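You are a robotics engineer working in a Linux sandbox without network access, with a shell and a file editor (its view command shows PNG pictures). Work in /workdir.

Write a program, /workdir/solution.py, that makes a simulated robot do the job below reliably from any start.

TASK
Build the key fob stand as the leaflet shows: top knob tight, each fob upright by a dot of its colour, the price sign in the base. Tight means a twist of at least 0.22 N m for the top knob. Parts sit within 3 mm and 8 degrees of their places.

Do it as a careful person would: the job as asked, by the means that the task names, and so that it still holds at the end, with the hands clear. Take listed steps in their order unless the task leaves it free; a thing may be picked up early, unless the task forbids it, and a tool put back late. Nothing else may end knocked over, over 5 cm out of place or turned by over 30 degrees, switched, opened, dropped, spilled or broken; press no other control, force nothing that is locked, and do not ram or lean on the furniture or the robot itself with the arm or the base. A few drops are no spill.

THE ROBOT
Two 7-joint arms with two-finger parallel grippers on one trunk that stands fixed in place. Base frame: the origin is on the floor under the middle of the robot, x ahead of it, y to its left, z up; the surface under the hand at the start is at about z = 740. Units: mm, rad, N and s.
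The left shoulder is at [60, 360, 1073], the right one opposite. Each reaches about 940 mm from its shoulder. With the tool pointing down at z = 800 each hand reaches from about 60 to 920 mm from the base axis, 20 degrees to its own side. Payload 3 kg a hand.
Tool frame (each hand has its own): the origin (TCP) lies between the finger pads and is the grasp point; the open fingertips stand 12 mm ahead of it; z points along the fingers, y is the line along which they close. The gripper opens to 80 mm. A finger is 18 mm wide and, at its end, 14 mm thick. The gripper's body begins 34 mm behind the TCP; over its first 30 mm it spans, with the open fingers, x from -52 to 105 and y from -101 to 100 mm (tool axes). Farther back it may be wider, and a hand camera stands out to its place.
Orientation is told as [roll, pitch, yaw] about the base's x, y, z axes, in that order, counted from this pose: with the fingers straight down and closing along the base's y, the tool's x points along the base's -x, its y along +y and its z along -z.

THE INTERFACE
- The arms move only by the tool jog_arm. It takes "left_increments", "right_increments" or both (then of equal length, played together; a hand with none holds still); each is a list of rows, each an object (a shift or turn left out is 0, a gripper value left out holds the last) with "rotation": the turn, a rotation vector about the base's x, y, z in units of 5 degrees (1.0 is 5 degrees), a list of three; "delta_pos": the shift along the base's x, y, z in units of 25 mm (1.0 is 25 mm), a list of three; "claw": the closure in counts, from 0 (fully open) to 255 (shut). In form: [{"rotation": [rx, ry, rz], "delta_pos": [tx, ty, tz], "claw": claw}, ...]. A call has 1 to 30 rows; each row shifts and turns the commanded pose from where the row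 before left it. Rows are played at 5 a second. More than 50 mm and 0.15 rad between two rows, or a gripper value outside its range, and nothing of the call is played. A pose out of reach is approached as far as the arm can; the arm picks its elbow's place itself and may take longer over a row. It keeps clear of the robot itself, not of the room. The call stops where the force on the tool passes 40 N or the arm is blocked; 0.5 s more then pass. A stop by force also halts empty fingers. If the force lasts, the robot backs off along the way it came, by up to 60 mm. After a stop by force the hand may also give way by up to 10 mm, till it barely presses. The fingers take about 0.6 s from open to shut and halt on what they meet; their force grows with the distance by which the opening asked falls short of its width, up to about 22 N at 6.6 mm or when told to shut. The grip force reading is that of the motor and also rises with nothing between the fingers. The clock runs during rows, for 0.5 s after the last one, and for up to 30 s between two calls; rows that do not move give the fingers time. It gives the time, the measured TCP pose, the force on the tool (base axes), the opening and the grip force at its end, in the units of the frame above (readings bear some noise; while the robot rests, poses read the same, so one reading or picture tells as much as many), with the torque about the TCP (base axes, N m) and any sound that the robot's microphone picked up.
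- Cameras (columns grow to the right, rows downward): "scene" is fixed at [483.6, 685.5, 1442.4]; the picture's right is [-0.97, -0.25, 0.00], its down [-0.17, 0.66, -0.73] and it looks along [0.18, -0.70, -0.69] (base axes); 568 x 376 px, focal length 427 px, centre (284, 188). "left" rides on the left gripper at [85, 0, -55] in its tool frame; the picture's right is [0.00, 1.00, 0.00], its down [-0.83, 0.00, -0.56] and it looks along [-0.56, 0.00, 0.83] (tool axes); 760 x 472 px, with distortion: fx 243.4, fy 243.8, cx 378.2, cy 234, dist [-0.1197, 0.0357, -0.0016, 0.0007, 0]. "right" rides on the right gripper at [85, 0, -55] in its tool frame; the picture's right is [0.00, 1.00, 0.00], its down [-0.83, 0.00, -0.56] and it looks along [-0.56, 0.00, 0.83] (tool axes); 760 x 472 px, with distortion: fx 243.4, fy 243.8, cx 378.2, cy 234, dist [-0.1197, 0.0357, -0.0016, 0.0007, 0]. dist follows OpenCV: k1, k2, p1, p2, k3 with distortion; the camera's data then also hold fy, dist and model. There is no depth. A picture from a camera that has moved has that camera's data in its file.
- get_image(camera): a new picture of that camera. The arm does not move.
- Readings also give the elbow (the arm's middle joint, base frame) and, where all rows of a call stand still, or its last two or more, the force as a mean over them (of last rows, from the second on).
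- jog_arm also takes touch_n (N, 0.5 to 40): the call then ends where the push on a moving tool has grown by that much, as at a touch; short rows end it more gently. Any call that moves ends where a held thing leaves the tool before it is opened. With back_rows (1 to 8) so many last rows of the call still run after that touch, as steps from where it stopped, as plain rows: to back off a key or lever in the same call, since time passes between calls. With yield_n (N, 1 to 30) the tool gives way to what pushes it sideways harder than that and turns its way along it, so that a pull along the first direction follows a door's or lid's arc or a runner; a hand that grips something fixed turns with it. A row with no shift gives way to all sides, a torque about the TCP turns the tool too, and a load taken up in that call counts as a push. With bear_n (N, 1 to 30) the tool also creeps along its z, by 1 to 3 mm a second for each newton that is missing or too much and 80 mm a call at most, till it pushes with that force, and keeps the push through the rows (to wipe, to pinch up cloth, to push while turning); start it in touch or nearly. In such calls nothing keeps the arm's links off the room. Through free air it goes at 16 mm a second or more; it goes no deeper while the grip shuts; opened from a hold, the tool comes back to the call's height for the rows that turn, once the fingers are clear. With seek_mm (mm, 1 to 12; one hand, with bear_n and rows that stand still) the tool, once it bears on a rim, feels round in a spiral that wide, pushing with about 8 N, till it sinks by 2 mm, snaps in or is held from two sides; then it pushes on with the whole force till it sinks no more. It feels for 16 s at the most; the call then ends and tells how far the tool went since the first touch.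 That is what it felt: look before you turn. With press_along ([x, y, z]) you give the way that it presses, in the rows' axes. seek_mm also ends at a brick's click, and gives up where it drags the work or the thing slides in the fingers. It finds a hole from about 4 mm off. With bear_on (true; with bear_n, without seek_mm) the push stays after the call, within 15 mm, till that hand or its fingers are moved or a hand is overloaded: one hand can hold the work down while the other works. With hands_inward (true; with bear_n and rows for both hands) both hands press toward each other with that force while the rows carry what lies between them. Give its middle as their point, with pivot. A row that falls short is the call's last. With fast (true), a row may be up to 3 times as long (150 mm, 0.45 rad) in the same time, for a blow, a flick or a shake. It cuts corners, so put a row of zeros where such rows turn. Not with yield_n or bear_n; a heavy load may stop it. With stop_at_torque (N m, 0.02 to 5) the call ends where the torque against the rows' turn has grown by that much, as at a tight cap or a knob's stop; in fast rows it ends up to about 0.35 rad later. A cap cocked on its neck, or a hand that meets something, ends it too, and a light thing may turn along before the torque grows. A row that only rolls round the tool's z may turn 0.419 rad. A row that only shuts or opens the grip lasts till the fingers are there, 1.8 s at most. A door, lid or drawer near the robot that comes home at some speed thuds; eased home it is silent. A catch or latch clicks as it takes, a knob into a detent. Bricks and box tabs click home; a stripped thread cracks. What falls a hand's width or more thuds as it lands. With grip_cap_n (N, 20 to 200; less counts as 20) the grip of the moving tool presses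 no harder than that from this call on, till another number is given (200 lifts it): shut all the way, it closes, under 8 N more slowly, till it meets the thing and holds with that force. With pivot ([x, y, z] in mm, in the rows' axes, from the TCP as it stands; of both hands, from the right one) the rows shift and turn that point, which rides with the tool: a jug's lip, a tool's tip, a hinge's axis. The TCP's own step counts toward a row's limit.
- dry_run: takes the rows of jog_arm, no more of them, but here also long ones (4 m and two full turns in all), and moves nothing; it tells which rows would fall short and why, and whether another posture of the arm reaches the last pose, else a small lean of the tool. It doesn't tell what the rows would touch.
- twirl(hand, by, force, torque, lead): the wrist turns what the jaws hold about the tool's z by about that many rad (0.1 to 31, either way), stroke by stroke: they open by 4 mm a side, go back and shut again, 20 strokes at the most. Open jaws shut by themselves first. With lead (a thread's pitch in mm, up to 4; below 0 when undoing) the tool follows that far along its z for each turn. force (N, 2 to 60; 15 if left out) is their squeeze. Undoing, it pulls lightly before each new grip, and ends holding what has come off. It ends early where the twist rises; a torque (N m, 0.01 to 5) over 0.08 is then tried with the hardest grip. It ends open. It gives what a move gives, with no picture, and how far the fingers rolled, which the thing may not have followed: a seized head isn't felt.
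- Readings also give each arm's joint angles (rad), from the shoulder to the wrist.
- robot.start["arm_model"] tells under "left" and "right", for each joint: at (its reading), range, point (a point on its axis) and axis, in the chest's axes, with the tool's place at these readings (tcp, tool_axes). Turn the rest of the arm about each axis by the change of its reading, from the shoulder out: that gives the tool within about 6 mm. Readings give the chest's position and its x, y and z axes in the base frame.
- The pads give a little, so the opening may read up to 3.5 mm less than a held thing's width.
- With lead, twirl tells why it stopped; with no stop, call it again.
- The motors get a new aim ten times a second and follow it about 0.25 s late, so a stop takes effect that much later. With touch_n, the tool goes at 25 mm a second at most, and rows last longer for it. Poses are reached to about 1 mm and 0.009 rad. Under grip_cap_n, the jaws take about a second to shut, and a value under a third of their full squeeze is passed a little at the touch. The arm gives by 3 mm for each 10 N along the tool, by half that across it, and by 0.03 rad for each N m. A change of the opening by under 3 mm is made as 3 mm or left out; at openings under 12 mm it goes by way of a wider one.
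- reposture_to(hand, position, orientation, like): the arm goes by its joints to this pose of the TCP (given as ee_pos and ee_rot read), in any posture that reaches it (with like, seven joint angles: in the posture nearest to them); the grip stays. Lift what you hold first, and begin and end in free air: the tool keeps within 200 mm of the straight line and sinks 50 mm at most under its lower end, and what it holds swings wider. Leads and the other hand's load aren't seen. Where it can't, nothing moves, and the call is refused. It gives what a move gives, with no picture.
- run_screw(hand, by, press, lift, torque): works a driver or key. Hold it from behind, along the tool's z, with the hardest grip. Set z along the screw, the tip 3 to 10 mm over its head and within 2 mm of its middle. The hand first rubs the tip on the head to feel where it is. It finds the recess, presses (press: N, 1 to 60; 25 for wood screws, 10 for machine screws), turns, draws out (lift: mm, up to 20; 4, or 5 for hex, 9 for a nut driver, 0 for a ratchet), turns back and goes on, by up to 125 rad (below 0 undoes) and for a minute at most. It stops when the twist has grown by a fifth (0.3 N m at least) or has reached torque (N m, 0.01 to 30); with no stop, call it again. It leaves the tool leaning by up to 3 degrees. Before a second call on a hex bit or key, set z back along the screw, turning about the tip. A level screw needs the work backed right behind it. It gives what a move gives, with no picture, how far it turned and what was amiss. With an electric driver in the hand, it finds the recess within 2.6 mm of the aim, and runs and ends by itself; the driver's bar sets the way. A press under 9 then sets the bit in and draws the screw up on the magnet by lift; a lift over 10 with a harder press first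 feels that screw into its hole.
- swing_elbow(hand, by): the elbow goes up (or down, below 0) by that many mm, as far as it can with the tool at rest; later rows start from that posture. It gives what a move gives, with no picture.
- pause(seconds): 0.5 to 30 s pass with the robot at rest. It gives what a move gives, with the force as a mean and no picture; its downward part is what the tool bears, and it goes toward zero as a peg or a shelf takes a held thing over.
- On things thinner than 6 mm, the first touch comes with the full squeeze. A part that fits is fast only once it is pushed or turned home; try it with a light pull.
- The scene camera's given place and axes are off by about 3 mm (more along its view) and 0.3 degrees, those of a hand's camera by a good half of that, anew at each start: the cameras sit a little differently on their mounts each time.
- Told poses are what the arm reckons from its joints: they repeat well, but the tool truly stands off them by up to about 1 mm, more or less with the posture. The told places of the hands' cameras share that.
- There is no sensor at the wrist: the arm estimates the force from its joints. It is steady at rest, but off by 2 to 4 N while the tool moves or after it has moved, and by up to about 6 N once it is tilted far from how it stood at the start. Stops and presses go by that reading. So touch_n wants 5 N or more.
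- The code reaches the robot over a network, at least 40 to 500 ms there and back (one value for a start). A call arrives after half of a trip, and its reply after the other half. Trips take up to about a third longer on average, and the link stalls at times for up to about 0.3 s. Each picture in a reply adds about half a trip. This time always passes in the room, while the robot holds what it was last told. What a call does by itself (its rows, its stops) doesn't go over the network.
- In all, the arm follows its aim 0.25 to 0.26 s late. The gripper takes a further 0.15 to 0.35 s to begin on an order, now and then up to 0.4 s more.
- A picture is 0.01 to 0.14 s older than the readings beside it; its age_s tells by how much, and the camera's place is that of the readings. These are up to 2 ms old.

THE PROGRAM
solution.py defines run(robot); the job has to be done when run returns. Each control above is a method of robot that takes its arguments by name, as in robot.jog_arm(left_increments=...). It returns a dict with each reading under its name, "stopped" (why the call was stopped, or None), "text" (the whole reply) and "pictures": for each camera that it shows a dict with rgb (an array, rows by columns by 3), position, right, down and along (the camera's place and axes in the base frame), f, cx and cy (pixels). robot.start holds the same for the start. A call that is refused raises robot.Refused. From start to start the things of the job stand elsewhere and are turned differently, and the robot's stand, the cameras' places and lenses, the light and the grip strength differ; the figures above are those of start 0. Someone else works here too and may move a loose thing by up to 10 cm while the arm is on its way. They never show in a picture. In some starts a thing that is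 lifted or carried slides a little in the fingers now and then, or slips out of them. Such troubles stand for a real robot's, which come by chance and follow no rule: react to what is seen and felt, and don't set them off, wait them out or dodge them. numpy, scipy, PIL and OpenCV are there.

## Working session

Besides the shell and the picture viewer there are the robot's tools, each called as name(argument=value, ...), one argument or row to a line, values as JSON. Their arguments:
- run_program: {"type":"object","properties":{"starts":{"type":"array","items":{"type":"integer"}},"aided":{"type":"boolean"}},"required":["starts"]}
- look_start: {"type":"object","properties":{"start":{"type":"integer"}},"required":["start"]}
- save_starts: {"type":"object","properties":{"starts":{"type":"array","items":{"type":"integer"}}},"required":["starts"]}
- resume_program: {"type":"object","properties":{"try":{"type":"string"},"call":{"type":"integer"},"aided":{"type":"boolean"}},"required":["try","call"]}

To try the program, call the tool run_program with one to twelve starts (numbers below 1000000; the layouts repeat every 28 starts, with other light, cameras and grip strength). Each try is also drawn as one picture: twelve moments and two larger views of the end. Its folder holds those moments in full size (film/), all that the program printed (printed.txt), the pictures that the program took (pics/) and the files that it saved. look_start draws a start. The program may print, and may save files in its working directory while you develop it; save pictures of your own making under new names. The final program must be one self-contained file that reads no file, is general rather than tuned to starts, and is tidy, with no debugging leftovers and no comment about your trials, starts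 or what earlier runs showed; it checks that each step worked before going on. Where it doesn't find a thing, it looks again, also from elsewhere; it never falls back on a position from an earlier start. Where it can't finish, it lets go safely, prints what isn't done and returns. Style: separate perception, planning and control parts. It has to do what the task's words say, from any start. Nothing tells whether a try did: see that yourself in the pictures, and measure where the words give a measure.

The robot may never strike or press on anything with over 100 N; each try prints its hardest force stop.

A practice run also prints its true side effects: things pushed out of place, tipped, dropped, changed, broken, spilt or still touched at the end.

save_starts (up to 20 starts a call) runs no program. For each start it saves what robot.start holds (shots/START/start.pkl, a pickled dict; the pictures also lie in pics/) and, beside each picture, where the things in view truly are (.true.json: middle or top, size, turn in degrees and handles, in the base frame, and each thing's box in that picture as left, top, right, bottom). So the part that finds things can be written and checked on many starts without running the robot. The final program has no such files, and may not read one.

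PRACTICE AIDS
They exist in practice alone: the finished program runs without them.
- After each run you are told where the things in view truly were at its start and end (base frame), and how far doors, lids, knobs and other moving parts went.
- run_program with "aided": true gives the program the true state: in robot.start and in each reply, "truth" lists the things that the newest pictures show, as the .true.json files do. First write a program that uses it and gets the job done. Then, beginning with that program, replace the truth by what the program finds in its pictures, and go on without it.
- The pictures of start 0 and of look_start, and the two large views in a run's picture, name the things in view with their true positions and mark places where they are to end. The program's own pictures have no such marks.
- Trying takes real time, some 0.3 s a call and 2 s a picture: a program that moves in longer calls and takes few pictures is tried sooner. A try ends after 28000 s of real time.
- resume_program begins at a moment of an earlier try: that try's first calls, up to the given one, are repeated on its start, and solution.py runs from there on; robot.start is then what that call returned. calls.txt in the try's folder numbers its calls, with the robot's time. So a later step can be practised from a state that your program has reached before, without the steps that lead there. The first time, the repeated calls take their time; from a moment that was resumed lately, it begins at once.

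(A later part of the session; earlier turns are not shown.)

run_program(
  starts=[92,93,94,95,96,97,98,99,100,101,102,103],
)

```text
start 92: the program ran to its end; ended at 1410 s after 576 calls; force stops 0; side effects: none; picture: runs/041_start92/film.png
truly, at the start (base frame, mm): stand base middle [767.0, -10.0, 847.0], turned -93.0 degrees; short sleeve middle [593.0, -47.0, 750.0], turned 86.0 degrees; long sleeve middle [618.0, 67.0, 767.0], turned -37.0 degrees; orange sleeve middle [677.0, 170.0, 762.0], turned -14.0 degrees; large tier middle [846.0, 207.0, 755.0], turned 82.0 degrees; small tier middle [894.0, -218.0, 755.0], turned 10.0 degrees; red key fob middle [608.0, -167.0, 778.0], turned -98.0 degrees; blue key fob middle [599.0, -228.0, 778.0], turned -98.0 degrees; red key fob middle [647.0, -172.0, 778.0], turned -98.0 degrees; blue key fob middle [639.0, -234.0, 778.0], turned -98.0 degrees; red key fob middle [687.0, -178.0, 778.0], turned -98.0 degrees; blue key fob middle [678.0, -239.0, 778.0], turned -98.0 degrees; red key fob middle [727.0, -183.0, 778.0], turned -98.0 degrees; blue key fob middle [718.0, -245.0, 778.0], turned -98.0 degrees; green key fob middle [591.0, -289.0, 778.0], turned -98.0 degrees; green key fob middle [630.0, -295.0, 778.0], turned -98.0 degrees
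truly, at the end (base frame, mm): stand base middle [724.0, -7.0, 847.0], turned 26.0 degrees; long sleeve middle [712.0, 20.0, 841.0], turned 15.0 degrees; orange sleeve middle [711.0, 20.0, 920.0], turned 101.0 degrees; large tier middle [711.0, 20.0, 799.0], turned -154.0 degrees; small tier middle [711.0, 20.0, 883.0], turned -155.0 degrees; red key fob middle [643.0, -13.0, 822.0], turned -64.0 degrees; blue key fob middle [686.0, -52.0, 822.0], turned 161.0 degrees; red key fob middle [780.0, 53.0, 822.0], turned -64.0 degrees; blue key fob middle [737.0, 91.0, 822.0], turned -20.0 degrees; red key fob middle [678.0, 89.0, 822.0], turned 26.0 degrees; blue key fob middle [783.0, -6.0, 822.0], turned -109.0 degrees; red key fob middle [744.0, -49.0, 822.0], turned -155.0 degrees; blue key fob middle [639.0, 45.0, 822.0], turned 71.0 degrees; green key fob middle [694.0, 56.0, 906.0], turned -154.0 degrees; green key fob middle [675.0, 3.0, 906.0], turned 116.0 degrees; green key fob middle [748.0, 37.0, 906.0], turned -65.0 degrees
[103] small tier has slipped from the fingers.
[318] blue fob has slipped from the fingers.
[549] holder is not where it was.
[576] The key fob stand is built.
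calls 576 pics 91 sim 1409.5 real 2257 heard [37, 67]

start 93: the program ran to its end; ended at 1146 s after 472 calls; force stops 0; side effects: none; picture: runs/041_start93/film.png
truly, at the start (base frame, mm): stand base middle [726.0, -56.0, 847.0], turned -100.0 degrees; short sleeve middle [575.0, 98.0, 750.0], turned -51.0 degrees; long sleeve middle [854.0, 60.0, 767.0], turned -64.0 degrees; orange sleeve middle [615.0, 240.0, 762.0], turned -22.0 degrees; large tier middle [827.0, 234.0, 755.0], turned -35.0 degrees; small tier middle [762.0, -245.0, 755.0], turned -8.0 degrees; red key fob middle [537.0, -202.0, 778.0], turned -105.0 degrees; blue key fob middle [521.0, -262.0, 778.0], turned -105.0 degrees; red key fob middle [576.0, -213.0, 778.0], turned -105.0 degrees; blue key fob middle [560.0, -273.0, 778.0], turned -105.0 degrees; red key fob middle [614.0, -223.0, 778.0], turned -105.0 degrees; blue key fob middle [598.0, -283.0, 778.0], turned -105.0 degrees; red key fob middle [653.0, -233.0, 778.0], turned -105.0 degrees; blue key fob middle [637.0, -293.0, 778.0], turned -105.0 degrees; green key fob middle [505.0, -322.0, 778.0], turned -105.0 degrees; green key fob middle [544.0, -332.0, 778.0], turned -105.0 degrees
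truly, at the end (base frame, mm): stand base middle [713.0, -47.0, 847.0], turned -114.0 degrees; long sleeve middle [740.0, -59.0, 841.0], turned -89.0 degrees; orange sleeve middle [740.0, -59.0, 920.0], turned -30.0 degrees; large tier middle [740.0, -59.0, 799.0], turned -25.0 degrees; small tier middle [740.0, -59.0, 883.0], turned -25.0 degrees; red key fob middle [771.0, 10.0, 822.0], turned 156.0 degrees; blue key fob middle [669.0, -86.0, 822.0], turned -69.0 degrees; red key fob middle [708.0, -128.0, 822.0], turned 155.0 degrees; blue key fob middle [766.0, -131.0, 822.0], turned -160.0 degrees; red key fob middle [671.0, -27.0, 822.0], turned 65.0 degrees; blue key fob middle [714.0, 12.0, 822.0], turned 20.0 degrees; red key fob middle [809.0, -91.0, 822.0], turned -115.0 degrees; blue key fob middle [811.0, -33.0, 822.0], turned -70.0 degrees; green key fob middle [777.0, -76.0, 906.0], turned 65.0 degrees; green key fob middle [756.0, -23.0, 906.0], turned 155.0 degrees; green key fob middle [704.0, -42.0, 906.0], turned 65.0 degrees
[472] The key fob stand is built.
calls 472 pics 75 sim 1146.2 real 2022 heard [38, 60]

start 94: the program ran to its end; ended at 1314 s after 495 calls; force stops 0; side effects: none; picture: runs/041_start94/film.png
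truly, at the start (base frame, mm): stand base middle [859.0, 67.0, 847.0], turned -107.0 degrees; short sleeve middle [647.0, 448.0, 750.0], turned -8.0 degrees; long sleeve middle [675.0, -64.0, 767.0], turned -6.0 degrees; orange sleeve middle [680.0, 78.0, 762.0], turned -28.0 degrees; large tier middle [826.0, 340.0, 755.0], turned 122.0 degrees; small tier middle [910.0, -126.0, 755.0], turned -76.0 degrees; red key fob middle [681.0, -130.0, 778.0], turned -88.0 degrees; blue key fob middle [683.0, -192.0, 778.0], turned -88.0 degrees; red key fob middle [721.0, -129.0, 778.0], turned -88.0 degrees; blue key fob middle [723.0, -191.0, 778.0], turned -88.0 degrees; red key fob middle [761.0, -127.0, 778.0], turned -88.0 degrees; blue key fob middle [763.0, -189.0, 778.0], turned -88.0 degrees; red key fob middle [801.0, -126.0, 778.0], turned -88.0 degrees; blue key fob middle [803.0, -188.0, 778.0], turned -88.0 degrees; green key fob middle [685.0, -254.0, 778.0], turned -88.0 degrees; green key fob middle [725.0, -253.0, 778.0], turned -88.0 degrees
truly, at the end (base frame, mm): stand base middle [721.0, 68.0, 847.0], turned -93.0 degrees; long sleeve middle [751.0, 67.0, 841.0], turned 123.0 degrees; orange sleeve middle [750.0, 67.0, 920.0], turned -17.0 degrees; large tier middle [751.0, 67.0, 799.0], turned 87.0 degrees; small tier middle [751.0, 67.0, 883.0], turned -93.0 degrees; red key fob middle [747.0, -9.0, 822.0], turned -3.0 degrees; blue key fob middle [802.0, 11.0, 822.0], turned 42.0 degrees; red key fob middle [675.0, 71.0, 822.0], turned -94.0 degrees; blue key fob middle [694.0, 16.0, 822.0], turned 132.0 degrees; red key fob middle [756.0, 143.0, 822.0], turned 177.0 degrees; blue key fob middle [700.0, 124.0, 822.0], turned -138.0 degrees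; red key fob middle [827.0, 63.0, 822.0], turned 87.0 degrees; blue key fob middle [808.0, 118.0, 822.0], turned 131.0 degrees; green key fob middle [753.0, 107.0, 906.0], turned 177.0 degrees; green key fob middle [791.0, 65.0, 906.0], turned -93.0 degrees; green key fob middle [711.0, 69.0, 906.0], turned -93.0 degrees
[495] The key fob stand is built.
calls 495 pics 78 sim 1314.2 real 2284 heard [38, 59]

start 95: the program ran to its end; ended at 1359 s after 494 calls; force stops 0; side effects: none; picture: runs/041_start95/film.png
truly, at the start (base frame, mm): stand base middle [738.0, 17.0, 847.0], turned 130.0 degrees; short sleeve middle [550.0, 107.0, 750.0], turned 2.0 degrees; long sleeve middle [542.0, 197.0, 767.0], turned 139.0 degrees; orange sleeve middle [577.0, 335.0, 762.0], turned -133.0 degrees; large tier middle [850.0, 268.0, 755.0], turned 72.0 degrees; small tier middle [776.0, -198.0, 755.0], turned -175.0 degrees; red key fob middle [552.0, -173.0, 778.0], turned -94.0 degrees; blue key fob middle [547.0, -235.0, 778.0], turned -94.0 degrees; red key fob middle [592.0, -176.0, 778.0], turned -94.0 degrees; blue key fob middle [587.0, -238.0, 778.0], turned -94.0 degrees; red key fob middle [631.0, -179.0, 778.0], turned -94.0 degrees; blue key fob middle [627.0, -241.0, 778.0], turned -94.0 degrees; red key fob middle [671.0, -182.0, 778.0], turned -94.0 degrees; blue key fob middle [666.0, -244.0, 778.0], turned -94.0 degrees; green key fob middle [542.0, -297.0, 778.0], turned -94.0 degrees; green key fob middle [582.0, -300.0, 778.0], turned -94.0 degrees
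truly, at the end (base frame, mm): stand base middle [694.0, -16.0, 847.0], turned -2.0 degrees; long sleeve middle [695.0, 14.0, 841.0], turned 6.0 degrees; orange sleeve middle [695.0, 15.0, 920.0], turned 57.0 degrees; large tier middle [695.0, 15.0, 799.0], turned -93.0 degrees; small tier middle [694.0, 15.0, 883.0], turned 87.0 degrees; red key fob middle [699.0, 91.0, 822.0], turned 177.0 degrees; blue key fob middle [638.0, -36.0, 822.0], turned -48.0 degrees; red key fob middle [770.0, 11.0, 822.0], turned -93.0 degrees; blue key fob middle [746.0, -42.0, 822.0], turned -138.0 degrees; red key fob middle [619.0, 18.0, 822.0], turned 87.0 degrees; blue key fob middle [644.0, 71.0, 822.0], turned 43.0 degrees; red key fob middle [691.0, -61.0, 822.0], turned 177.0 degrees; blue key fob middle [751.0, 66.0, 822.0], turned -48.0 degrees; green key fob middle [735.0, 13.0, 906.0], turned 87.0 degrees; green key fob middle [697.0, 55.0, 906.0], turned -3.0 degrees; green key fob middle [692.0, -26.0, 906.0], turned 177.0 degrees
[68] long sleeve is not where it was.
[494] The key fob stand is built.
calls 494 pics 78 sim 1359.1 real 2225 heard [36, 59]

start 96: the program ran to its end; ended at 1181 s after 478 calls; force stops 0; side effects: none; picture: runs/041_start96/film.png
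truly, at the start (base frame, mm): stand base middle [646.0, -130.0, 847.0], turned -108.0 degrees; short sleeve middle [635.0, -2.0, 750.0], turned 63.0 degrees; long sleeve middle [536.0, 156.0, 767.0], turned 151.0 degrees; orange sleeve middle [529.0, 70.0, 762.0], turned -125.0 degrees; large tier middle [718.0, 159.0, 755.0], turned 164.0 degrees; small tier middle [699.0, -318.0, 755.0], turned -111.0 degrees; red key fob middle [483.0, -269.0, 778.0], turned -101.0 degrees; blue key fob middle [471.0, -330.0, 778.0], turned -101.0 degrees; red key fob middle [522.0, -276.0, 778.0], turned -101.0 degrees; blue key fob middle [511.0, -337.0, 778.0], turned -101.0 degrees; red key fob middle [561.0, -283.0, 778.0], turned -101.0 degrees; blue key fob middle [550.0, -344.0, 778.0], turned -101.0 degrees; red key fob middle [601.0, -291.0, 778.0], turned -101.0 degrees; blue key fob middle [589.0, -352.0, 778.0], turned -101.0 degrees; green key fob middle [460.0, -390.0, 778.0], turned -101.0 degrees; green key fob middle [499.0, -398.0, 778.0], turned -101.0 degrees
truly, at the end (base frame, mm): stand base middle [694.0, -124.0, 847.0], turned 41.0 degrees; long sleeve middle [674.0, -101.0, 841.0], turned -68.0 degrees; orange sleeve middle [675.0, -101.0, 920.0], turned 22.0 degrees; large tier middle [674.0, -101.0, 799.0], turned -49.0 degrees; small tier middle [675.0, -101.0, 883.0], turned 41.0 degrees; red key fob middle [617.0, -151.0, 822.0], turned -49.0 degrees; blue key fob middle [750.0, -107.0, 822.0], turned 86.0 degrees; red key fob middle [732.0, -52.0, 822.0], turned -49.0 degrees; blue key fob middle [669.0, -177.0, 822.0], turned -5.0 degrees; red key fob middle [724.0, -159.0, 822.0], turned 40.0 degrees; blue key fob middle [680.0, -26.0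, 822.0], turned -4.0 degrees; red key fob middle [625.0, -44.0, 822.0], turned -140.0 degrees; blue key fob middle [598.0, -96.0, 822.0], turned 86.0 degrees; green key fob middle [648.0, -71.0, 906.0], turned -140.0 degrees; green key fob middle [705.0, -76.0, 906.0], turned -49.0 degrees; green key fob middle [644.0, -127.0, 906.0], turned 131.0 degrees
[260] right arm has not got to its aim (out of reach).
[478] The key fob stand is built.
calls 478 pics 73 sim 1181.2 real 2080 heard [37, 61]

start 97: the program ran to its end; ended at 1246 s after 467 calls; force stops 0; side effects: none; picture: runs/041_start97/film.png
truly, at the start (base frame, mm): stand base middle [730.0, 114.0, 847.0], turned -90.0 degrees; short sleeve middle [538.0, 440.0, 750.0], turned 177.0 degrees; long sleeve middle [536.0, 242.0, 767.0], turned 36.0 degrees; orange sleeve middle [565.0, 3.0, 762.0], turned -139.0 degrees; large tier middle [734.0, 426.0, 755.0], turned -123.0 degrees; small tier middle [845.0, -51.0, 755.0], turned -81.0 degrees; red key fob middle [578.0, -80.0, 778.0], turned -84.0 degrees; blue key fob middle [584.0, -141.0, 778.0], turned -84.0 degrees; red key fob middle [618.0, -76.0, 778.0], turned -84.0 degrees; blue key fob middle [624.0, -137.0, 778.0], turned -84.0 degrees; red key fob middle [657.0, -71.0, 778.0], turned -84.0 degrees; blue key fob middle [664.0, -133.0, 778.0], turned -84.0 degrees; red key fob middle [697.0, -67.0, 778.0], turned -84.0 degrees; blue key fob middle [704.0, -129.0, 778.0], turned -84.0 degrees; green key fob middle [591.0, -203.0, 778.0], turned -84.0 degrees; green key fob middle [631.0, -199.0, 778.0], turned -84.0 degrees
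truly, at the end (base frame, mm): stand base middle [666.0, 99.0, 847.0], turned 29.0 degrees; long sleeve middle [651.0, 125.0, 841.0], turned 154.0 degrees; orange sleeve middle [651.0, 125.0, 920.0], turned -21.0 degrees; large tier middle [651.0, 125.0, 799.0], turned 29.0 degrees; small tier middle [651.0, 125.0, 883.0], turned 29.0 degrees; red key fob middle [584.0, 89.0, 822.0], turned -62.0 degrees; blue key fob middle [724.0, 103.0, 822.0], turned 74.0 degrees; red key fob middle [688.0, 58.0, 822.0], turned -151.0 degrees; blue key fob middle [579.0, 146.0, 822.0], turned -107.0 degrees; red key fob middle [718.0, 162.0, 822.0], turned -62.0 degrees; blue key fob middle [630.0, 51.0, 822.0], turned 164.0 degrees; red key fob middle [615.0, 191.0, 822.0], turned -151.0 degrees; blue key fob middle [672.0, 198.0, 822.0], turned -17.0 degrees; green key fob middle [687.0, 144.0, 906.0], turned 118.0 degrees; green key fob middle [670.0, 90.0, 906.0], turned 28.0 degrees; green key fob middle [616.0, 106.0, 906.0], turned 119.0 degrees
[467] The key fob stand is built.
calls 467 pics 73 sim 1246.1 real 2102 heard [37, 56]

start 98: the program did not end by itself; ended at 32 s after 21 calls; force stops 0; side effects: none; picture: runs/041_start98/film.png
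truly, at the start (base frame, mm): stand base middle [687.0, 302.0, 847.0], turned -75.0 degrees; short sleeve middle [545.0, 146.0, 750.0], turned -157.0 degrees; long sleeve middle [497.0, 405.0, 767.0], turned -42.0 degrees; orange sleeve middle [482.0, 560.0, 762.0], turned -94.0 degrees; large tier middle [688.0, 574.0, 755.0], turned -103.0 degrees; small tier middle [803.0, 145.0, 755.0], turned 136.0 degrees; red key fob middle [584.0, 80.0, 778.0], turned -78.0 degrees; blue key fob middle [597.0, 19.0, 778.0], turned -78.0 degrees; red key fob middle [623.0, 88.0, 778.0], turned -78.0 degrees; blue key fob middle [636.0, 28.0, 778.0], turned -78.0 degrees; red key fob middle [662.0, 97.0, 778.0], turned -78.0 degrees; blue key fob middle [675.0, 36.0, 778.0], turned -78.0 degrees; red key fob middle [701.0, 105.0, 778.0], turned -78.0 degrees; blue key fob middle [714.0, 44.0, 778.0], turned -78.0 degrees; green key fob middle [610.0, -41.0, 778.0], turned -78.0 degrees; green key fob middle [649.0, -33.0, 778.0], turned -78.0 degrees
truly, at the end (base frame, mm): stand base middle [687.0, 302.0, 847.0], turned -75.0 degrees; short sleeve middle [545.0, 146.0, 750.0], turned -157.0 degrees; long sleeve middle [497.0, 405.0, 767.0], turned -42.0 degrees; orange sleeve middle [482.0, 560.0, 762.0], turned -94.0 degrees; large tier middle [688.0, 574.0, 755.0], turned -103.0 degrees; small tier middle [803.0, 145.0, 755.0], turned 136.0 degrees; red key fob middle [584.0, 80.0, 778.0], turned -78.0 degrees; blue key fob middle [597.0, 19.0, 778.0], turned -78.0 degrees; red key fob middle [623.0, 88.0, 778.0], turned -78.0 degrees; blue key fob middle [636.0, 28.0, 778.0], turned -78.0 degrees; red key fob middle [662.0, 97.0, 778.0], turned -78.0 degrees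; blue key fob middle [675.0, 36.0, 778.0], turned -78.0 degrees; red key fob middle [701.0, 105.0, 778.0], turned -78.0 degrees; blue key fob middle [714.0, 44.0, 778.0], turned -78.0 degrees; green key fob middle [610.0, -41.0, 778.0], turned -78.0 degrees; green key fob middle [649.0, -33.0, 778.0], turned -78.0 degrees

start 99: the program ran to its end; ended at 1165 s after 458 calls; force stops 0; side effects: none; picture: runs/041_start99/film.png
truly, at the start (base frame, mm): stand base middle [735.0, 83.0, 847.0], turned 32.0 degrees; short sleeve middle [564.0, 134.0, 750.0], turned -26.0 degrees; long sleeve middle [543.0, 352.0, 767.0], turned 96.0 degrees; orange sleeve middle [808.0, 249.0, 762.0], turned -84.0 degrees; large tier middle [729.0, 429.0, 755.0], turned 160.0 degrees; small tier middle [915.0, -172.0, 755.0], turned 161.0 degrees; red key fob middle [563.0, -74.0, 778.0], turned -90.0 degrees; blue key fob middle [563.0, -136.0, 778.0], turned -90.0 degrees; red key fob middle [603.0, -74.0, 778.0], turned -90.0 degrees; blue key fob middle [603.0, -136.0, 778.0], turned -90.0 degrees; red key fob middle [643.0, -74.0, 778.0], turned -90.0 degrees; blue key fob middle [643.0, -136.0, 778.0], turned -90.0 degrees; red key fob middle [683.0, -74.0, 778.0], turned -90.0 degrees; blue key fob middle [683.0, -136.0, 778.0], turned -90.0 degrees; green key fob middle [564.0, -198.0, 778.0], turned -90.0 degrees; green key fob middle [604.0, -198.0, 778.0], turned -90.0 degrees
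truly, at the end (base frame, mm): stand base middle [629.0, 108.0, 847.0], turned -56.0 degrees; long sleeve middle [654.0, 124.0, 841.0], turned 7.0 degrees; orange sleeve middle [654.0, 125.0, 920.0], turned -168.0 degrees; large tier middle [653.0, 125.0, 799.0], turned 34.0 degrees; small tier middle [654.0, 125.0, 883.0], turned 34.0 degrees; red key fob middle [716.0, 168.0, 822.0], turned 124.0 degrees; blue key fob middle [668.0, 200.0, 822.0], turned 169.0 degrees; red key fob middle [611.0, 188.0, 822.0], turned 35.0 degrees; blue key fob middle [640.0, 50.0, 822.0], turned 169.0 degrees; red key fob middle [591.0, 82.0, 822.0], turned -56.0 degrees; blue key fob middle [578.0, 139.0, 822.0], turned 79.0 degrees; red key fob middle [697.0, 62.0, 822.0], turned -146.0 degrees; blue key fob middle [728.0, 111.0, 822.0], turned 79.0 degrees; green key fob middle [687.0, 147.0, 906.0], turned 124.0 degrees; green key fob middle [631.0, 159.0, 906.0], turned -146.0 degrees; green key fob middle [620.0, 102.0, 906.0], turned -56.0 degrees
[458] The key fob stand is built.
calls 458 pics 71 sim 1165.2 real 1963 heard [37, 60]

start 100: the program ran to its end; ended at 1527 s after 508 calls; force stops 1, the hardest at 40 N; side effects: none; picture: runs/041_start100/film.png
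truly, at the start (base frame, mm): stand base middle [724.0, 226.0, 847.0], turned -85.0 degrees; short sleeve middle [547.0, 489.0, 750.0], turned 99.0 degrees; long sleeve middle [563.0, 238.0, 767.0], turned 143.0 degrees; orange sleeve middle [501.0, 554.0, 762.0], turned 150.0 degrees; large tier middle [771.0, 523.0, 755.0], turned -142.0 degrees; small tier middle [816.0, 63.0, 755.0], turned 3.0 degrees; red key fob middle [569.0, 20.0, 778.0], turned -84.0 degrees; blue key fob middle [575.0, -41.0, 778.0], turned -84.0 degrees; red key fob middle [608.0, 24.0, 778.0], turned -84.0 degrees; blue key fob middle [614.0, -37.0, 778.0], turned -84.0 degrees; red key fob middle [648.0, 28.0, 778.0], turned -84.0 degrees; blue key fob middle [654.0, -33.0, 778.0], turned -84.0 degrees; red key fob middle [688.0, 32.0, 778.0], turned -84.0 degrees; blue key fob middle [694.0, -30.0, 778.0], turned -84.0 degrees; green key fob middle [581.0, -103.0, 778.0], turned -84.0 degrees; green key fob middle [621.0, -99.0, 778.0], turned -84.0 degrees
truly, at the end (base frame, mm): stand base middle [632.0, 256.0, 847.0], turned -163.0 degrees; long sleeve middle [641.0, 228.0, 841.0], turned 66.0 degrees; orange sleeve middle [641.0, 228.0, 920.0], turned 77.0 degrees; large tier middle [640.0, 228.0, 799.0], turned 106.0 degrees; small tier middle [641.0, 228.0, 883.0], turned -164.0 degrees; red key fob middle [713.0, 249.0, 822.0], turned 106.0 degrees; blue key fob middle [676.0, 294.0, 822.0], turned 151.0 degrees; red key fob middle [619.0, 300.0, 822.0], turned 17.0 degrees; blue key fob middle [707.0, 190.0, 822.0], turned -119.0 degrees; red key fob middle [567.0, 206.0, 822.0], turned -74.0 degrees; blue key fob middle [604.0, 161.0, 822.0], turned 151.0 degrees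; red key fob middle [662.0, 154.0, 822.0], turned 17.0 degrees; blue key fob middle [573.0, 264.0, 822.0], turned 61.0 degrees; green key fob middle [630.0, 266.0, 906.0], turned -163.0 degrees; green key fob middle [679.0, 239.0, 906.0], turned 106.0 degrees; green key fob middle [603.0, 217.0, 906.0], turned -74.0 degrees
[85] small tier is not where it was.
[93] Trying again, as no arm can take the small tier to its place.
[99] Trying again, as no arm can take the small tier to its place.
[105] Trying again, as no arm can take the small tier to its place.
[508] The key fob stand is built.
calls 508 pics 87 sim 1527.0 real 2541 heard [37, 58]

start 101: the program ran to its end; ended at 3349 s after 793 calls; force stops 0; side effects: none; picture: runs/041_start101/film.png
truly, at the start (base frame, mm): stand base middle [737.0, 7.0, 847.0], turned 109.0 degrees; short sleeve middle [548.0, -36.0, 750.0], turned 165.0 degrees; long sleeve middle [570.0, 108.0, 767.0], turned -160.0 degrees; orange sleeve middle [616.0, 268.0, 762.0], turned -90.0 degrees; large tier middle [773.0, 289.0, 755.0], turned -23.0 degrees; small tier middle [837.0, -181.0, 755.0], turned 97.0 degrees; red key fob middle [565.0, -188.0, 778.0], turned -87.0 degrees; blue key fob middle [568.0, -250.0, 778.0], turned -87.0 degrees; red key fob middle [605.0, -186.0, 778.0], turned -87.0 degrees; blue key fob middle [608.0, -248.0, 778.0], turned -87.0 degrees; red key fob middle [645.0, -184.0, 778.0], turned -87.0 degrees; blue key fob middle [648.0, -246.0, 778.0], turned -87.0 degrees; red key fob middle [685.0, -182.0, 778.0], turned -87.0 degrees; blue key fob middle [688.0, -243.0, 778.0], turned -87.0 degrees; green key fob middle [571.0, -312.0, 778.0], turned -87.0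 degrees; green key fob middle [611.0, -310.0, 778.0], turned -87.0 degrees
truly, at the end (base frame, mm): stand base middle [722.0, -6.0, 847.0], turned 110.0 degrees; short sleeve middle [694.0, -16.0, 774.0], turned 169.0 degrees; long sleeve middle [570.0, 108.0, 767.0], turned -160.0 degrees; orange sleeve middle [616.0, 268.0, 762.0], turned -90.0 degrees; large tier middle [724.0, 5.0, 859.0], turned -55.0 degrees; small tier middle [837.0, -181.0, 755.0], turned 97.0 degrees; red key fob middle [565.0, -188.0, 778.0], turned -87.0 degrees; blue key fob middle [568.0, -250.0, 778.0], turned -87.0 degrees; red key fob middle [605.0, -186.0, 778.0], turned -87.0 degrees; blue key fob middle [608.0, -248.0, 778.0], turned -87.0 degrees; red key fob middle [645.0, -184.0, 778.0], turned -87.0 degrees; blue key fob middle [648.0, -246.0, 778.0], turned -87.0 degrees; red key fob middle [685.0, -182.0, 778.0], turned -87.0 degrees; blue key fob middle [688.0, -243.0, 778.0], turned -87.0 degrees; green key fob middle [571.0, -312.0, 778.0], turned -87.0 degrees; green key fob middle [611.0, -310.0, 778.0], turned -87.0 degrees
[51] large tier has slipped from the fingers.
[101] large tier is not to be seen.
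[150] large tier is not to be seen.
[225] large tier is not to be seen.
[264] large tier is not to be seen.
[329] large tier is not to be seen.
[378] large tier is not to be seen.
[417] large tier is not to be seen.
[482] large tier is not to be seen.
[516] large tier is not to be seen.
[583] large tier is not to be seen.
[648] large tier is not to be seen.
[692] large tier is not to be seen.
[754] large tier is not to be seen.
[790] large tier is not to be seen.
[790] Stopped, as the work does not get on.
[793] Not done: large tier not in place, long sleeve not in place, small tier not in place, orange sleeve not in pla
calls 793 pics 204 sim 3349.2 real 4388 heard [37]

start 102: the program ran to its end; ended at 1387 s after 527 calls; force stops 0; side effects: none; picture: runs/041_start102/film.png
truly, at the start (base frame, mm): stand base middle [778.0, 102.0, 847.0], turned -88.0 degrees; short sleeve middle [593.0, 161.0, 750.0], turned 170.0 degrees; long sleeve middle [603.0, 52.0, 767.0], turned -55.0 degrees; orange sleeve middle [852.0, 249.0, 762.0], turned 157.0 degrees; large tier middle [807.0, 425.0, 755.0], turned -60.0 degrees; small tier middle [856.0, -76.0, 755.0], turned -84.0 degrees; red key fob middle [619.0, -69.0, 778.0], turned -90.0 degrees; blue key fob middle [619.0, -131.0, 778.0], turned -90.0 degrees; red key fob middle [659.0, -69.0, 778.0], turned -90.0 degrees; blue key fob middle [659.0, -131.0, 778.0], turned -90.0 degrees; red key fob middle [699.0, -69.0, 778.0], turned -90.0 degrees; blue key fob middle [699.0, -131.0, 778.0], turned -90.0 degrees; red key fob middle [739.0, -69.0, 778.0], turned -90.0 degrees; blue key fob middle [739.0, -131.0, 778.0], turned -90.0 degrees; green key fob middle [619.0, -193.0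, 778.0], turned -90.0 degrees; green key fob middle [659.0, -193.0, 778.0], turned -90.0 degrees
truly, at the end (base frame, mm): stand base middle [700.0, 102.0, 847.0], turned 12.0 degrees; long sleeve middle [694.0, 131.0, 841.0], turned 20.0 degrees; orange sleeve middle [694.0, 131.0, 920.0], turned -102.0 degrees; large tier middle [694.0, 131.0, 799.0], turned 12.0 degrees; small tier middle [694.0, 131.0, 883.0], turned 12.0 degrees; red key fob middle [620.0, 115.0, 822.0], turned -79.0 degrees; blue key fob middle [653.0, 68.0, 822.0], turned -33.0 degrees; red key fob middle [768.0, 147.0, 822.0], turned -78.0 degrees; blue key fob middle [758.0, 89.0, 822.0], turned -123.0 degrees; red key fob middle [710.0, 57.0, 822.0], turned -168.0 degrees; blue key fob middle [735.0, 195.0, 822.0], turned -33.0 degrees; red key fob middle [678.0, 205.0, 822.0], turned -169.0 degrees; blue key fob middle [630.0, 172.0, 822.0], turned -123.0 degrees; green key fob middle [702.0, 92.0, 906.0], turned 12.0 degrees; green key fob middle [686.0, 170.0, 906.0], turned -169.0 degrees; green key fob middle [733.0, 139.0, 906.0], turned -78.0 degrees
[527] The key fob stand is built.
calls 527 pics 79 sim 1387.2 real 2256 heard [37, 65]

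start 103: the simulator could not run this start; take another
```

```bash
cd /workdir; free -m; ps aux --sort=-rss | head -5 | cut -c1-160; cat runs/041_start98/printed.txt | tail -5; tail -4 runs/041_start98/log.txt | cut -c1-200; tail -3 runs/041_start98/calls.txt; ls runs/041_start98 runs/041_start103; cut -c1-260 tmp/mc.txt; cat /sys/fs/cgroup/memory.max /sys/fs/cgroup/memory.events 2>/dev/null
```

```text
               total        used        free      shared  buff/cache   available
Mem:            3984         310        3735          13         126        3674
Swap:              0           0           0
USER       PID %CPU %MEM    VSZ   RSS TTY      STAT START   TIME COMMAND
root         1  0.4  0.3  66676 14504 ?        S<Ll Jan03   2:49 /process_api --firecracker-init --addr 0.0.0.0:2024 --max-ws-buffer-size 32768 --block-local-co
agent     1015  0.0  0.1   7112  4236 ?        R    06:30   0:00 ps aux --sort=-rss
agent     1010  0.0  0.0   6132  3384 ?        S    06:30   0:00 bash /dev/fd/3
  18    27   pic 7 right
  19    30   jog r 8  [ 540.1 -429.7 1064.9] [ 0.1 -0.2 -0.1] F [ 0.3  0.  -0.8] Tz 0.18 w 80.0 q [ 0.103 -0.185 -0.239  2.29  -0.049  1.026 -0.106]   
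  20    30   pic 8 right
  21    32   jog r 8  [ 390.5 -540.1 1079.8] [ 0.1 -0.2  0. ] F [0.7 0.6 0.1] Tz 0.11 w 80.0 q [-0.054 -0.59  -0.407  2.574 -0.243  1.127 -0.293]   
19 29.7 s jog_arm
20 29.7 s get_image
21 32.0 s jog_arm
runs/041_start103:
log.txt
pics
printed.txt
solution.py

runs/041_start98:
calls.txt
film
film.png
log.txt
pics
printed.txt
solution.py
0 []
1 []
2 []
3 []
4 [('small tier', [917.0, -38.0], 915), ('small tier', [916.0, -52.0], 910), ('small tier', [875.0, -10.0], 887)]
5 [('large tier', [1002.0, 99.0], 977), ('small tier', [950.0, -252.0], 896), ('small tier', [951.0, -318.0], 892), ('small tier', [954.0, -287.0], 897), ('small tier', [966.0, -254.0], 912), ('small tier', [958.0, -222.0], 909), ('small tier', [949.0, -248.0]
6 [('long sleeve', [957.0, 57.0], 947), ('long sleeve', [978.0, 211.0], 931), ('long sleeve', [991.0, 176.0], 949), ('long sleeve', [977.0, 195.0], 932), ('long sleeve', [937.0, 197.0], 892), ('small tier', [918.0, -36.0], 917), ('small tier', [912.0, -54.0], 
7 [('small tier', [927.0, -5.0], 937), ('small tier', [928.0, -29.0], 930)]
8 [('small tier', [977.0, -174.0], 936)]
9 [('long sleeve', [919.0, 100.0], 897)]
10 [('small tier', [993.0, -101.0], 969), ('small tier', [995.0, -97.0], 972), ('small tier', [981.0, -141.0], 946), ('small tier', [965.0, -137.0], 932), ('small tier', [996.0, -121.0], 966), ('small tier', [977.0, -103.0], 953), ('small tier', [973.0, -160.0
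11 []
12 []
13 [('small tier', [904.0, -21.0], 909), ('small tier', [921.0, -4.0], 931), ('small tier', [927.0, -9.0], 935)]
14 []
15 [('small tier', [990.0, -191.0], 945), ('small tier', [987.0, -208.0], 940), ('small tier', [982.0, -232.0], 931), ('small tier', [985.0, -241.0], 933), ('small tier', [1000.0, -175.0], 958)]
16 [('small tier', [881.0, -3.0], 895), ('small tier', [874.0, 1.0], 890), ('small tier', [907.0, 55.0], 901)]
17 []
18 [('small tier', [952.0, -60.0], 942), ('small tier', [937.0, -117.0], 910), ('small tier', [931.0, -62.0], 921), ('small tier', [933.0, -119.0], 906), ('small tier', [919.0, -43.0], 915), ('small tier', [947.0, -45.0], 942), ('orange sleeve', [931.0, 227.0]
19 []
20 [('small tier', [926.0, -129.0], 896)]
21 [('small tier', [939.0, -260.0], 885), ('small tier', [949.0, -225.0], 899), ('small tier', [949.0, -274.0], 893), ('small tier', [936.0, -239.0], 884), ('orange sleeve', [916.0, 53.0], 909), ('orange sleeve', [976.0, -7.0], 981), ('orange sleeve', [912.0, 
22 [('orange sleeve', [879.0, 241.0], 828), ('orange sleeve', [850.0, 137.0], 821), ('orange sleeve', [834.0, 132.0], 807), ('orange sleeve', [868.0, 258.0], 815), ('orange sleeve', [829.0, 150.0], 797), ('orange sleeve', [839.0, 146.0], 808), ('orange sleeve'
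23 []
24 [('small tier', [942.0, 29.0], 942), ('small tier', [950.0, 15.0], 954), ('small tier', [925.0, 11.0], 933), ('small tier', [927.0, 30.0], 928), ('small tier', [937.0, 2.0], 947), ('small tier', [948.0, -12.0], 954), ('small tier', [944.0, 11.0], 951), ('sm
25 []
26 []
27 []
{'short sleeve': 255, 'large tier': 280, 'long sleeve': 253, 'small tier': 270, 'orange sleeve': 264, 'knob': 260} {'small tier': 56, 'large tier': 1, 'long sleeve': 6, 'orange sleeve': 14}
```

View /workdir/runs/041_start101/film.png

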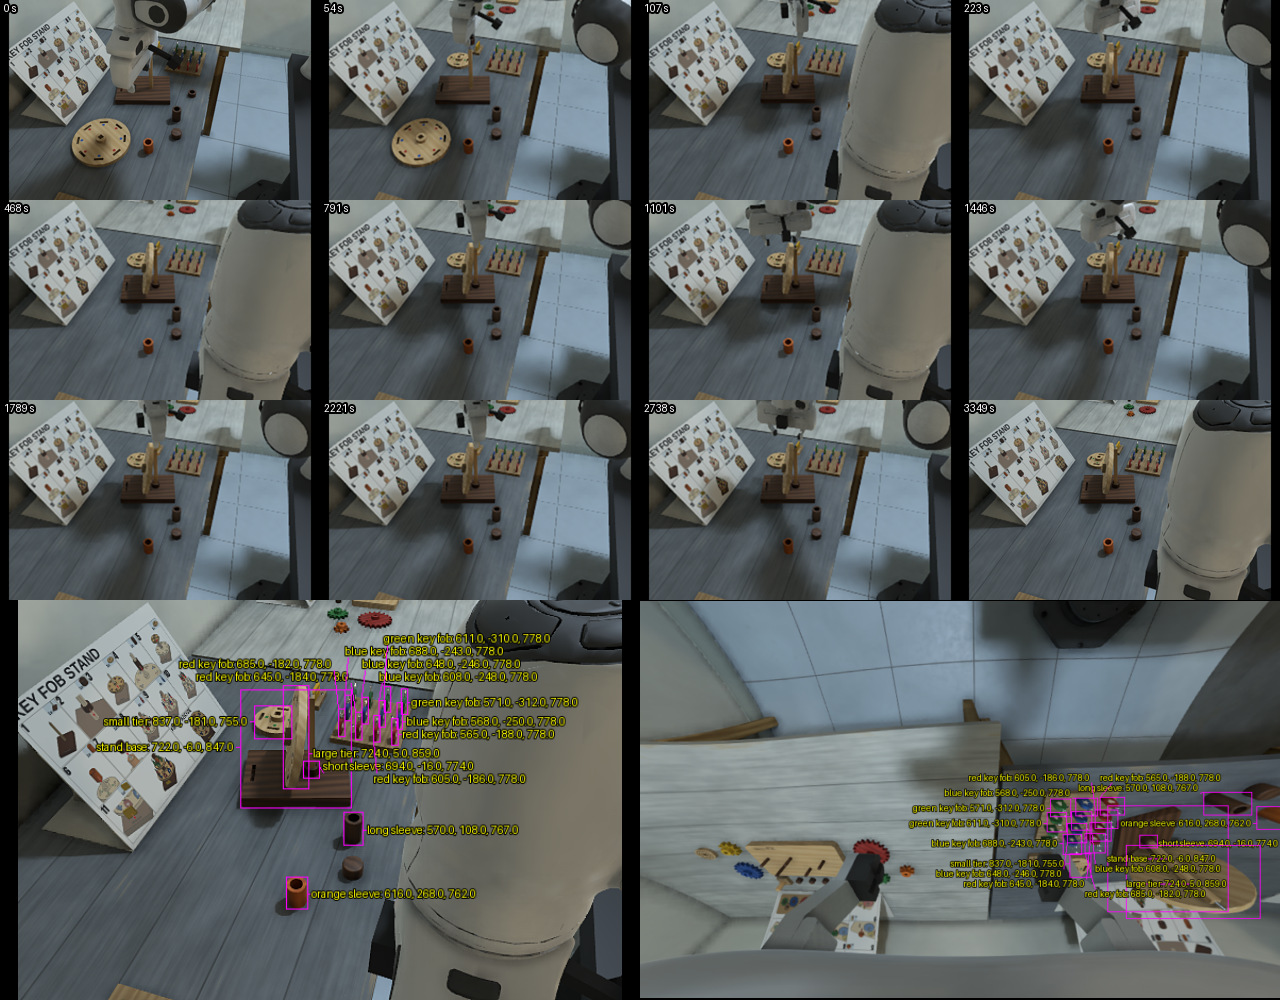

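```bash
cd /workdir && grep -v "pic [0-9]* \(right\|left\)" runs/041_start100/log.txt | sed -e 's/ q \[.*\] / /' | awk '$1>=84 && $1<=135' | cut -c1-190 | head -70; grep -n "force" runs/041_start100/log.txt | cut -c1-250 | head
```

```text
  84   197  jog l 27  [814.6  63.2 795.9] [ -0.3  15.  152.8] F [ 1.  -2.  -1.1] Tz 0.14 w 46.2   
  85   197  fit refine small tier pic 20 [813.3  65.6 739.6   0.   -0.    1.2] d [-2.23  2.06 -0.44  0.01 -0.   -1.46] sup 0.04 pres 0.16
  85   197  PRINT Trying again, as the small tier is not where it was.
  85   197  > find small tier
  87   205   jog l 30  [777.5  78.1 898.8] [  1.8  -5.8 -40.2] F [ 0.9 -0.4 -1.1] Tz 0.01 w 46.2   
  88   207   jog l 4  [773.6  79.4 907. ] [  0.2  -5.1 -21.5] F [ 0.9 -0.9  0.1] Tz 0.02 w 46.2   
  89   209   jog l 1  [773.6  79.5 907.1] [  0.2  -5.1 -21.5] F [ 0.9 -0.7 -0.2] Tz 0.02 w 79.9   
  92   214   jog l 12  [778.5  50.1 908. ] [-4.3 -2.3 38.7] F [ 0.9 -0.9  0.7] Tz 0.13 w 79.9   
  93   214   search small tier pic 22 2 True [892.9  31.5 755. ] z [0.0, -0.0, 1.0] xz -0.00 None
  93   214  = better_spot [small tier,orange sleeve,knob] -> None
  93   214  = choose -> None
  93   214  = choose -> None
  93   214  PRINT Trying again, as no arm can take the small tier to its place.
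  93   214  > find small tier
  95   249   jog l 13  [824.7  58.9 896.5] [ -0.1 -14.9 -21.4] F [-0.3 -1.3  0.4] Tz 0.15 w 79.9   
  98   254   jog l 12  [816.1  33.9 894.8] [-17.6 -10.1  40. ] F [ 2.4 -0.3  1.3] Tz 0.04 w 79.9   
  99   254   search small tier pic 24 2 True [893.2  31.6 755. ] z [0.0, -0.0, 1.0] xz -0.00 None
  99   254  = better_spot [small tier,orange sleeve,knob] -> None
  99   254  = choose -> None
  99   254  = choose -> None
  99   254  PRINT Trying again, as no arm can take the small tier to its place.
  99   254  > find small tier
 101   289   jog l 12  [825.5  59.1 896.9] [  0.3 -14.9 -21.6] F [-0.2 -1.6 -0.1] Tz 0.16 w 79.9   
 104   293   jog l 12  [816.9  33.8 894.7] [-17.5  -9.7  40. ] F [ 0.6 -1.1 -0.2] Tz 0.09 w 79.9   
 105   293   search small tier pic 26 2 True [893.2  31.6 755. ] z [0.0, -0.0, 1.0] xz -0.00 None
 105   293  = better_spot [small tier,orange sleeve,knob] -> None
 105   293  = choose -> None
 105   293  = choose -> None
 105   293  PRINT Trying again, as no arm can take the small tier to its place.
 105   293  > find small tier
 107   328   jog l 12  [825.4  58.3 896.5] [  0.1 -15.  -21.7] F [-0.4  0.  -0.5] Tz 0.09 w 79.9   
 110   333   jog l 12  [816.8  34.9 894.5] [-17.5  -9.8  40. ] F [ 0.9 -0.3 -0.9] Tz 0.03 w 79.9   
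 111   333   search small tier pic 28 2 True [893.2  31.5 755. ] z [0.0, -0.0, 1.0] xz -0.00 None
 111   333  = better_spot [small tier,orange sleeve,knob] -> None
 111   333  = choose -> None
 111   333  = choose -> None
 113   368  jog l 17  [849.3  47.6 800.3] [ -0.1 -19.9 -30.1] F [ 1.3 -0.4  1.5] Tz 0.12 w 79.9   
 114   371  jog l 1  [849.4  47.6 800.7] [ -0.1 -19.9 -30.1] F [ 1.3 -0.3  1.4] Tz 0.11 w 0.0   
 115   371  fit refine small tier pic 29 [894.   30.5 739.3  -0.   -0.1   3.6] d [ 0.88 -1.03 -0.71 -0.02 -0.14  0.14] sup 0.87 pres 0.96
 116   373  jog l 1  [850.7  45.7 800. ] [ -0.1 -19.9 -29.6] F [1.  0.4 1. ] Tz 0.05 w 0.0   
 117   378   jog l 22 {'touch_n': 6.0} [851.   45.4 770.1] [  0.  -20.  -29.6] F [-0.4 -1.3  5.2] Tz 0.22 w 0.0   
 117   378  = feel [850.8  46.1 767.1   0.  -20.  -29.9] -> 2.95
 118   380  jog l 1  [851.   45.4 770.1] [  0.  -20.  -29.6] F [-0.4 -1.3  5.4] Tz 0.22 w 0.0   
 119   382  jog l 12 {'bear_n': 15, 'press_along': [0, 0, -1]} [851.4  45.  770.2] [  0.  -20.2 -29.7] F [ 0.  -1.1  1.6] Tz 0.15 w 0.3 stopped in row 4 (left hand): the force on the tool pa
 120   384  jog l 5  [852.  45. 795.] [  0.  -20.3 -29.6] F [-0.8 -1.3 -0.8] Tz 0.06 w 0.0   
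 120   384  > find small tier
 122   388   jog l 10  [792.3  70.3 901.4] [  0.  -10.1 -21.5] F [ 0.5 -1.6 -1.1] Tz -0.13 w 0.0   
 123   390   jog l 1  [792.4  70.1 901.5] [  0.  -10.1 -21.6] F [ 0.5 -1.8 -0.9] Tz -0.11 w 79.9   
 126   394   jog l 11  [796.2  39.1 905.3] [-8.8 -5.  38.9] F [ 0.6 -0.6 -0.2] Tz 0.00 w 79.9   
 127   394   search small tier pic 31 2 True [893.3  31.4 755. ] z [0.0, -0.0, 1.0] xz -0.00 None
 127   394  = better_spot [small tier,orange sleeve,knob] -> None
 127   394  = choose -> None
 127   394  = choose -> None
 129   430  jog l 18  [850.4  47.9 799.4] [  0.  -19.8 -30.1] F [ 0.2 -1.2  1.3] Tz 0.07 w 79.9   
 130   432  jog l 1  [850.4  48.  799.4] [  0.  -19.7 -30. ] F [ 0.2 -1.1  1.1] Tz 0.07 w 0.0   
 131   432  fit refine small tier pic 32 [894.2  30.4 739.3   0.1  -0.    3.5] d [ 0.94 -0.96 -0.72  0.07 -0.04  0.11] sup 0.86 pres 0.94
 132   435  jog l 1  [850.8  46.3 799.5] [  0.1 -20.2 -30.1] F [-0.6 -1.  -0.3] Tz 0.05 w 0.0   
 133   440   jog l 22 {'touch_n': 6.0} [851.4  46.2 770.5] [  0.1 -20.2 -30.1] F [ 0.4 -1.1  1.1] Tz 0.18 w 0.0 stopped in row 22 (left hand): the force on the tool changed by as much as was
 134   442   jog l 1  [851.4  46.2 772.4] [  0.1 -20.3 -30.1] F [ 0.1 -1.1  0. ] Tz 0.05 w 0.0   
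 135   444   jog l 4 {'touch_n': 6.0} [851.4  46.2 770.3] [  0.1 -20.1 -30. ] F [ 0.7 -0.7  1.4] Tz 0.14 w 0.0 stopped in row 4 (left hand): the force on the tool changed by as much as was a
 135   444  = feel [851.   46.1 767.1   0.  -20.  -29.9] -> 3.17
166: 119   382  jog l 12 {'bear_n': 15, 'press_along': [0, 0, -1]} [851.4  45.  770.2] [  0.  -20.2 -29.7] F [ 0.  -1.1  1.6] Tz 0.15 w 0.3 q [ 0.36   1.354  0.03   0.752  0.038  0.686 -0.183] stopped in row 4 (left hand): the force on the tool passe
183: 133   440   jog l 22 {'touch_n': 6.0} [851.4  46.2 770.5] [  0.1 -20.2 -30.1] F [ 0.4 -1.1  1.1] Tz 0.18 w 0.0 q [ 0.347  1.349  0.052  0.764  0.012  0.681 -0.183] stopped in row 22 (left hand): the force on the tool changed by as much as was as
185: 135   444   jog l 4 {'touch_n': 6.0} [851.4  46.2 770.3] [  0.1 -20.1 -30. ] F [ 0.7 -0.7  1.4] Tz 0.14 w 0.0 q [ 0.347  1.353  0.052  0.759  0.012  0.686 -0.183] stopped in row 4 (left hand): the force on the tool changed by as much as was aske
270: 198   598   jog l 9 {'touch_n': 6.0} [751.  227.1 963.4] [  0.   30.3 -84.9] F [-1.1 -0.6 -0.5] Tz 0.06 w 35.6 q [ 0.164  0.742  0.225  1.269 -0.634  1.431 -0.949] stopped in row 9 (left hand): the force on the tool changed by as much as was ask
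272: 200   602   jog l 2 {'touch_n': 6.0} [750.8 226.7 963.6] [  0.   30.3 -84.9] F [-0.8  0.1 -0.2] Tz -0.03 w 35.6 q [ 0.166  0.742  0.225  1.269 -0.634  1.433 -0.948] stopped in row 2 (left hand): the force on the tool changed by as much as was as
286: 209   688    twi l 0 {'by': 31, 'force': 30, 'torque': 0.2, 'lead': 1.0} [751.3 226.  960. ] [  0.4  -0.7 143.1] F [ 0.5  0.7 -1. ] Tz 0.08 w 55.1 q [-0.305  0.7    0.651  1.484 -0.447  1.124 -3.353]   ['stops so far: 1, the hardest at 40 N', 'f
288: 210   757    twi l 0 {'by': 31, 'force': 30, 'torque': 0.2, 'lead': 1.0} [750.3 226.3 956. ] [  0.3  -0.4 142.7] F [-0.9 -1.5  0. ] Tz 0.12 w 54.8 q [-0.3    0.695  0.637  1.499 -0.44   1.103 -3.363]   ['stops so far: 1, the hardest at 40 N', 'f
290: 211   796    twi l 0 {'by': 31, 'force': 30, 'torque': 0.2, 'lead': 1.0} [750.8 226.6 955.8] [ -0.4   1.1 -31. ] F [-0.4  0.2 -1.3] Tz 0.11 w 55.1 q [ 0.115  0.602  0.096  1.499 -0.063  1.063 -0.316] the twist at the wrist rose to the torque ask
325: 237   856   jog l 11 {'touch_n': 6.0} [748.7 300.5 824.7] [ -0.2 -27.  -89.3] F [ 1.3 -0.2  0.7] Tz 0.16 w 27.1 q [-0.84   1.223  1.075  1.585 -0.677  0.901 -1.276] stopped in row 11 (left hand): the force on the tool changed by as much as was a
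327: 239   858   jog l 2 {'touch_n': 6.0} [748.7 300.8 824.8] [ -0.1 -27.  -89.3] F [ 1.4 -0.1  0.7] Tz 0.09 w 27.1 q [-0.838  1.222  1.073  1.585 -0.675  0.899 -1.278] stopped in row 2 (left hand): the force on the tool changed by as much as was ask
```

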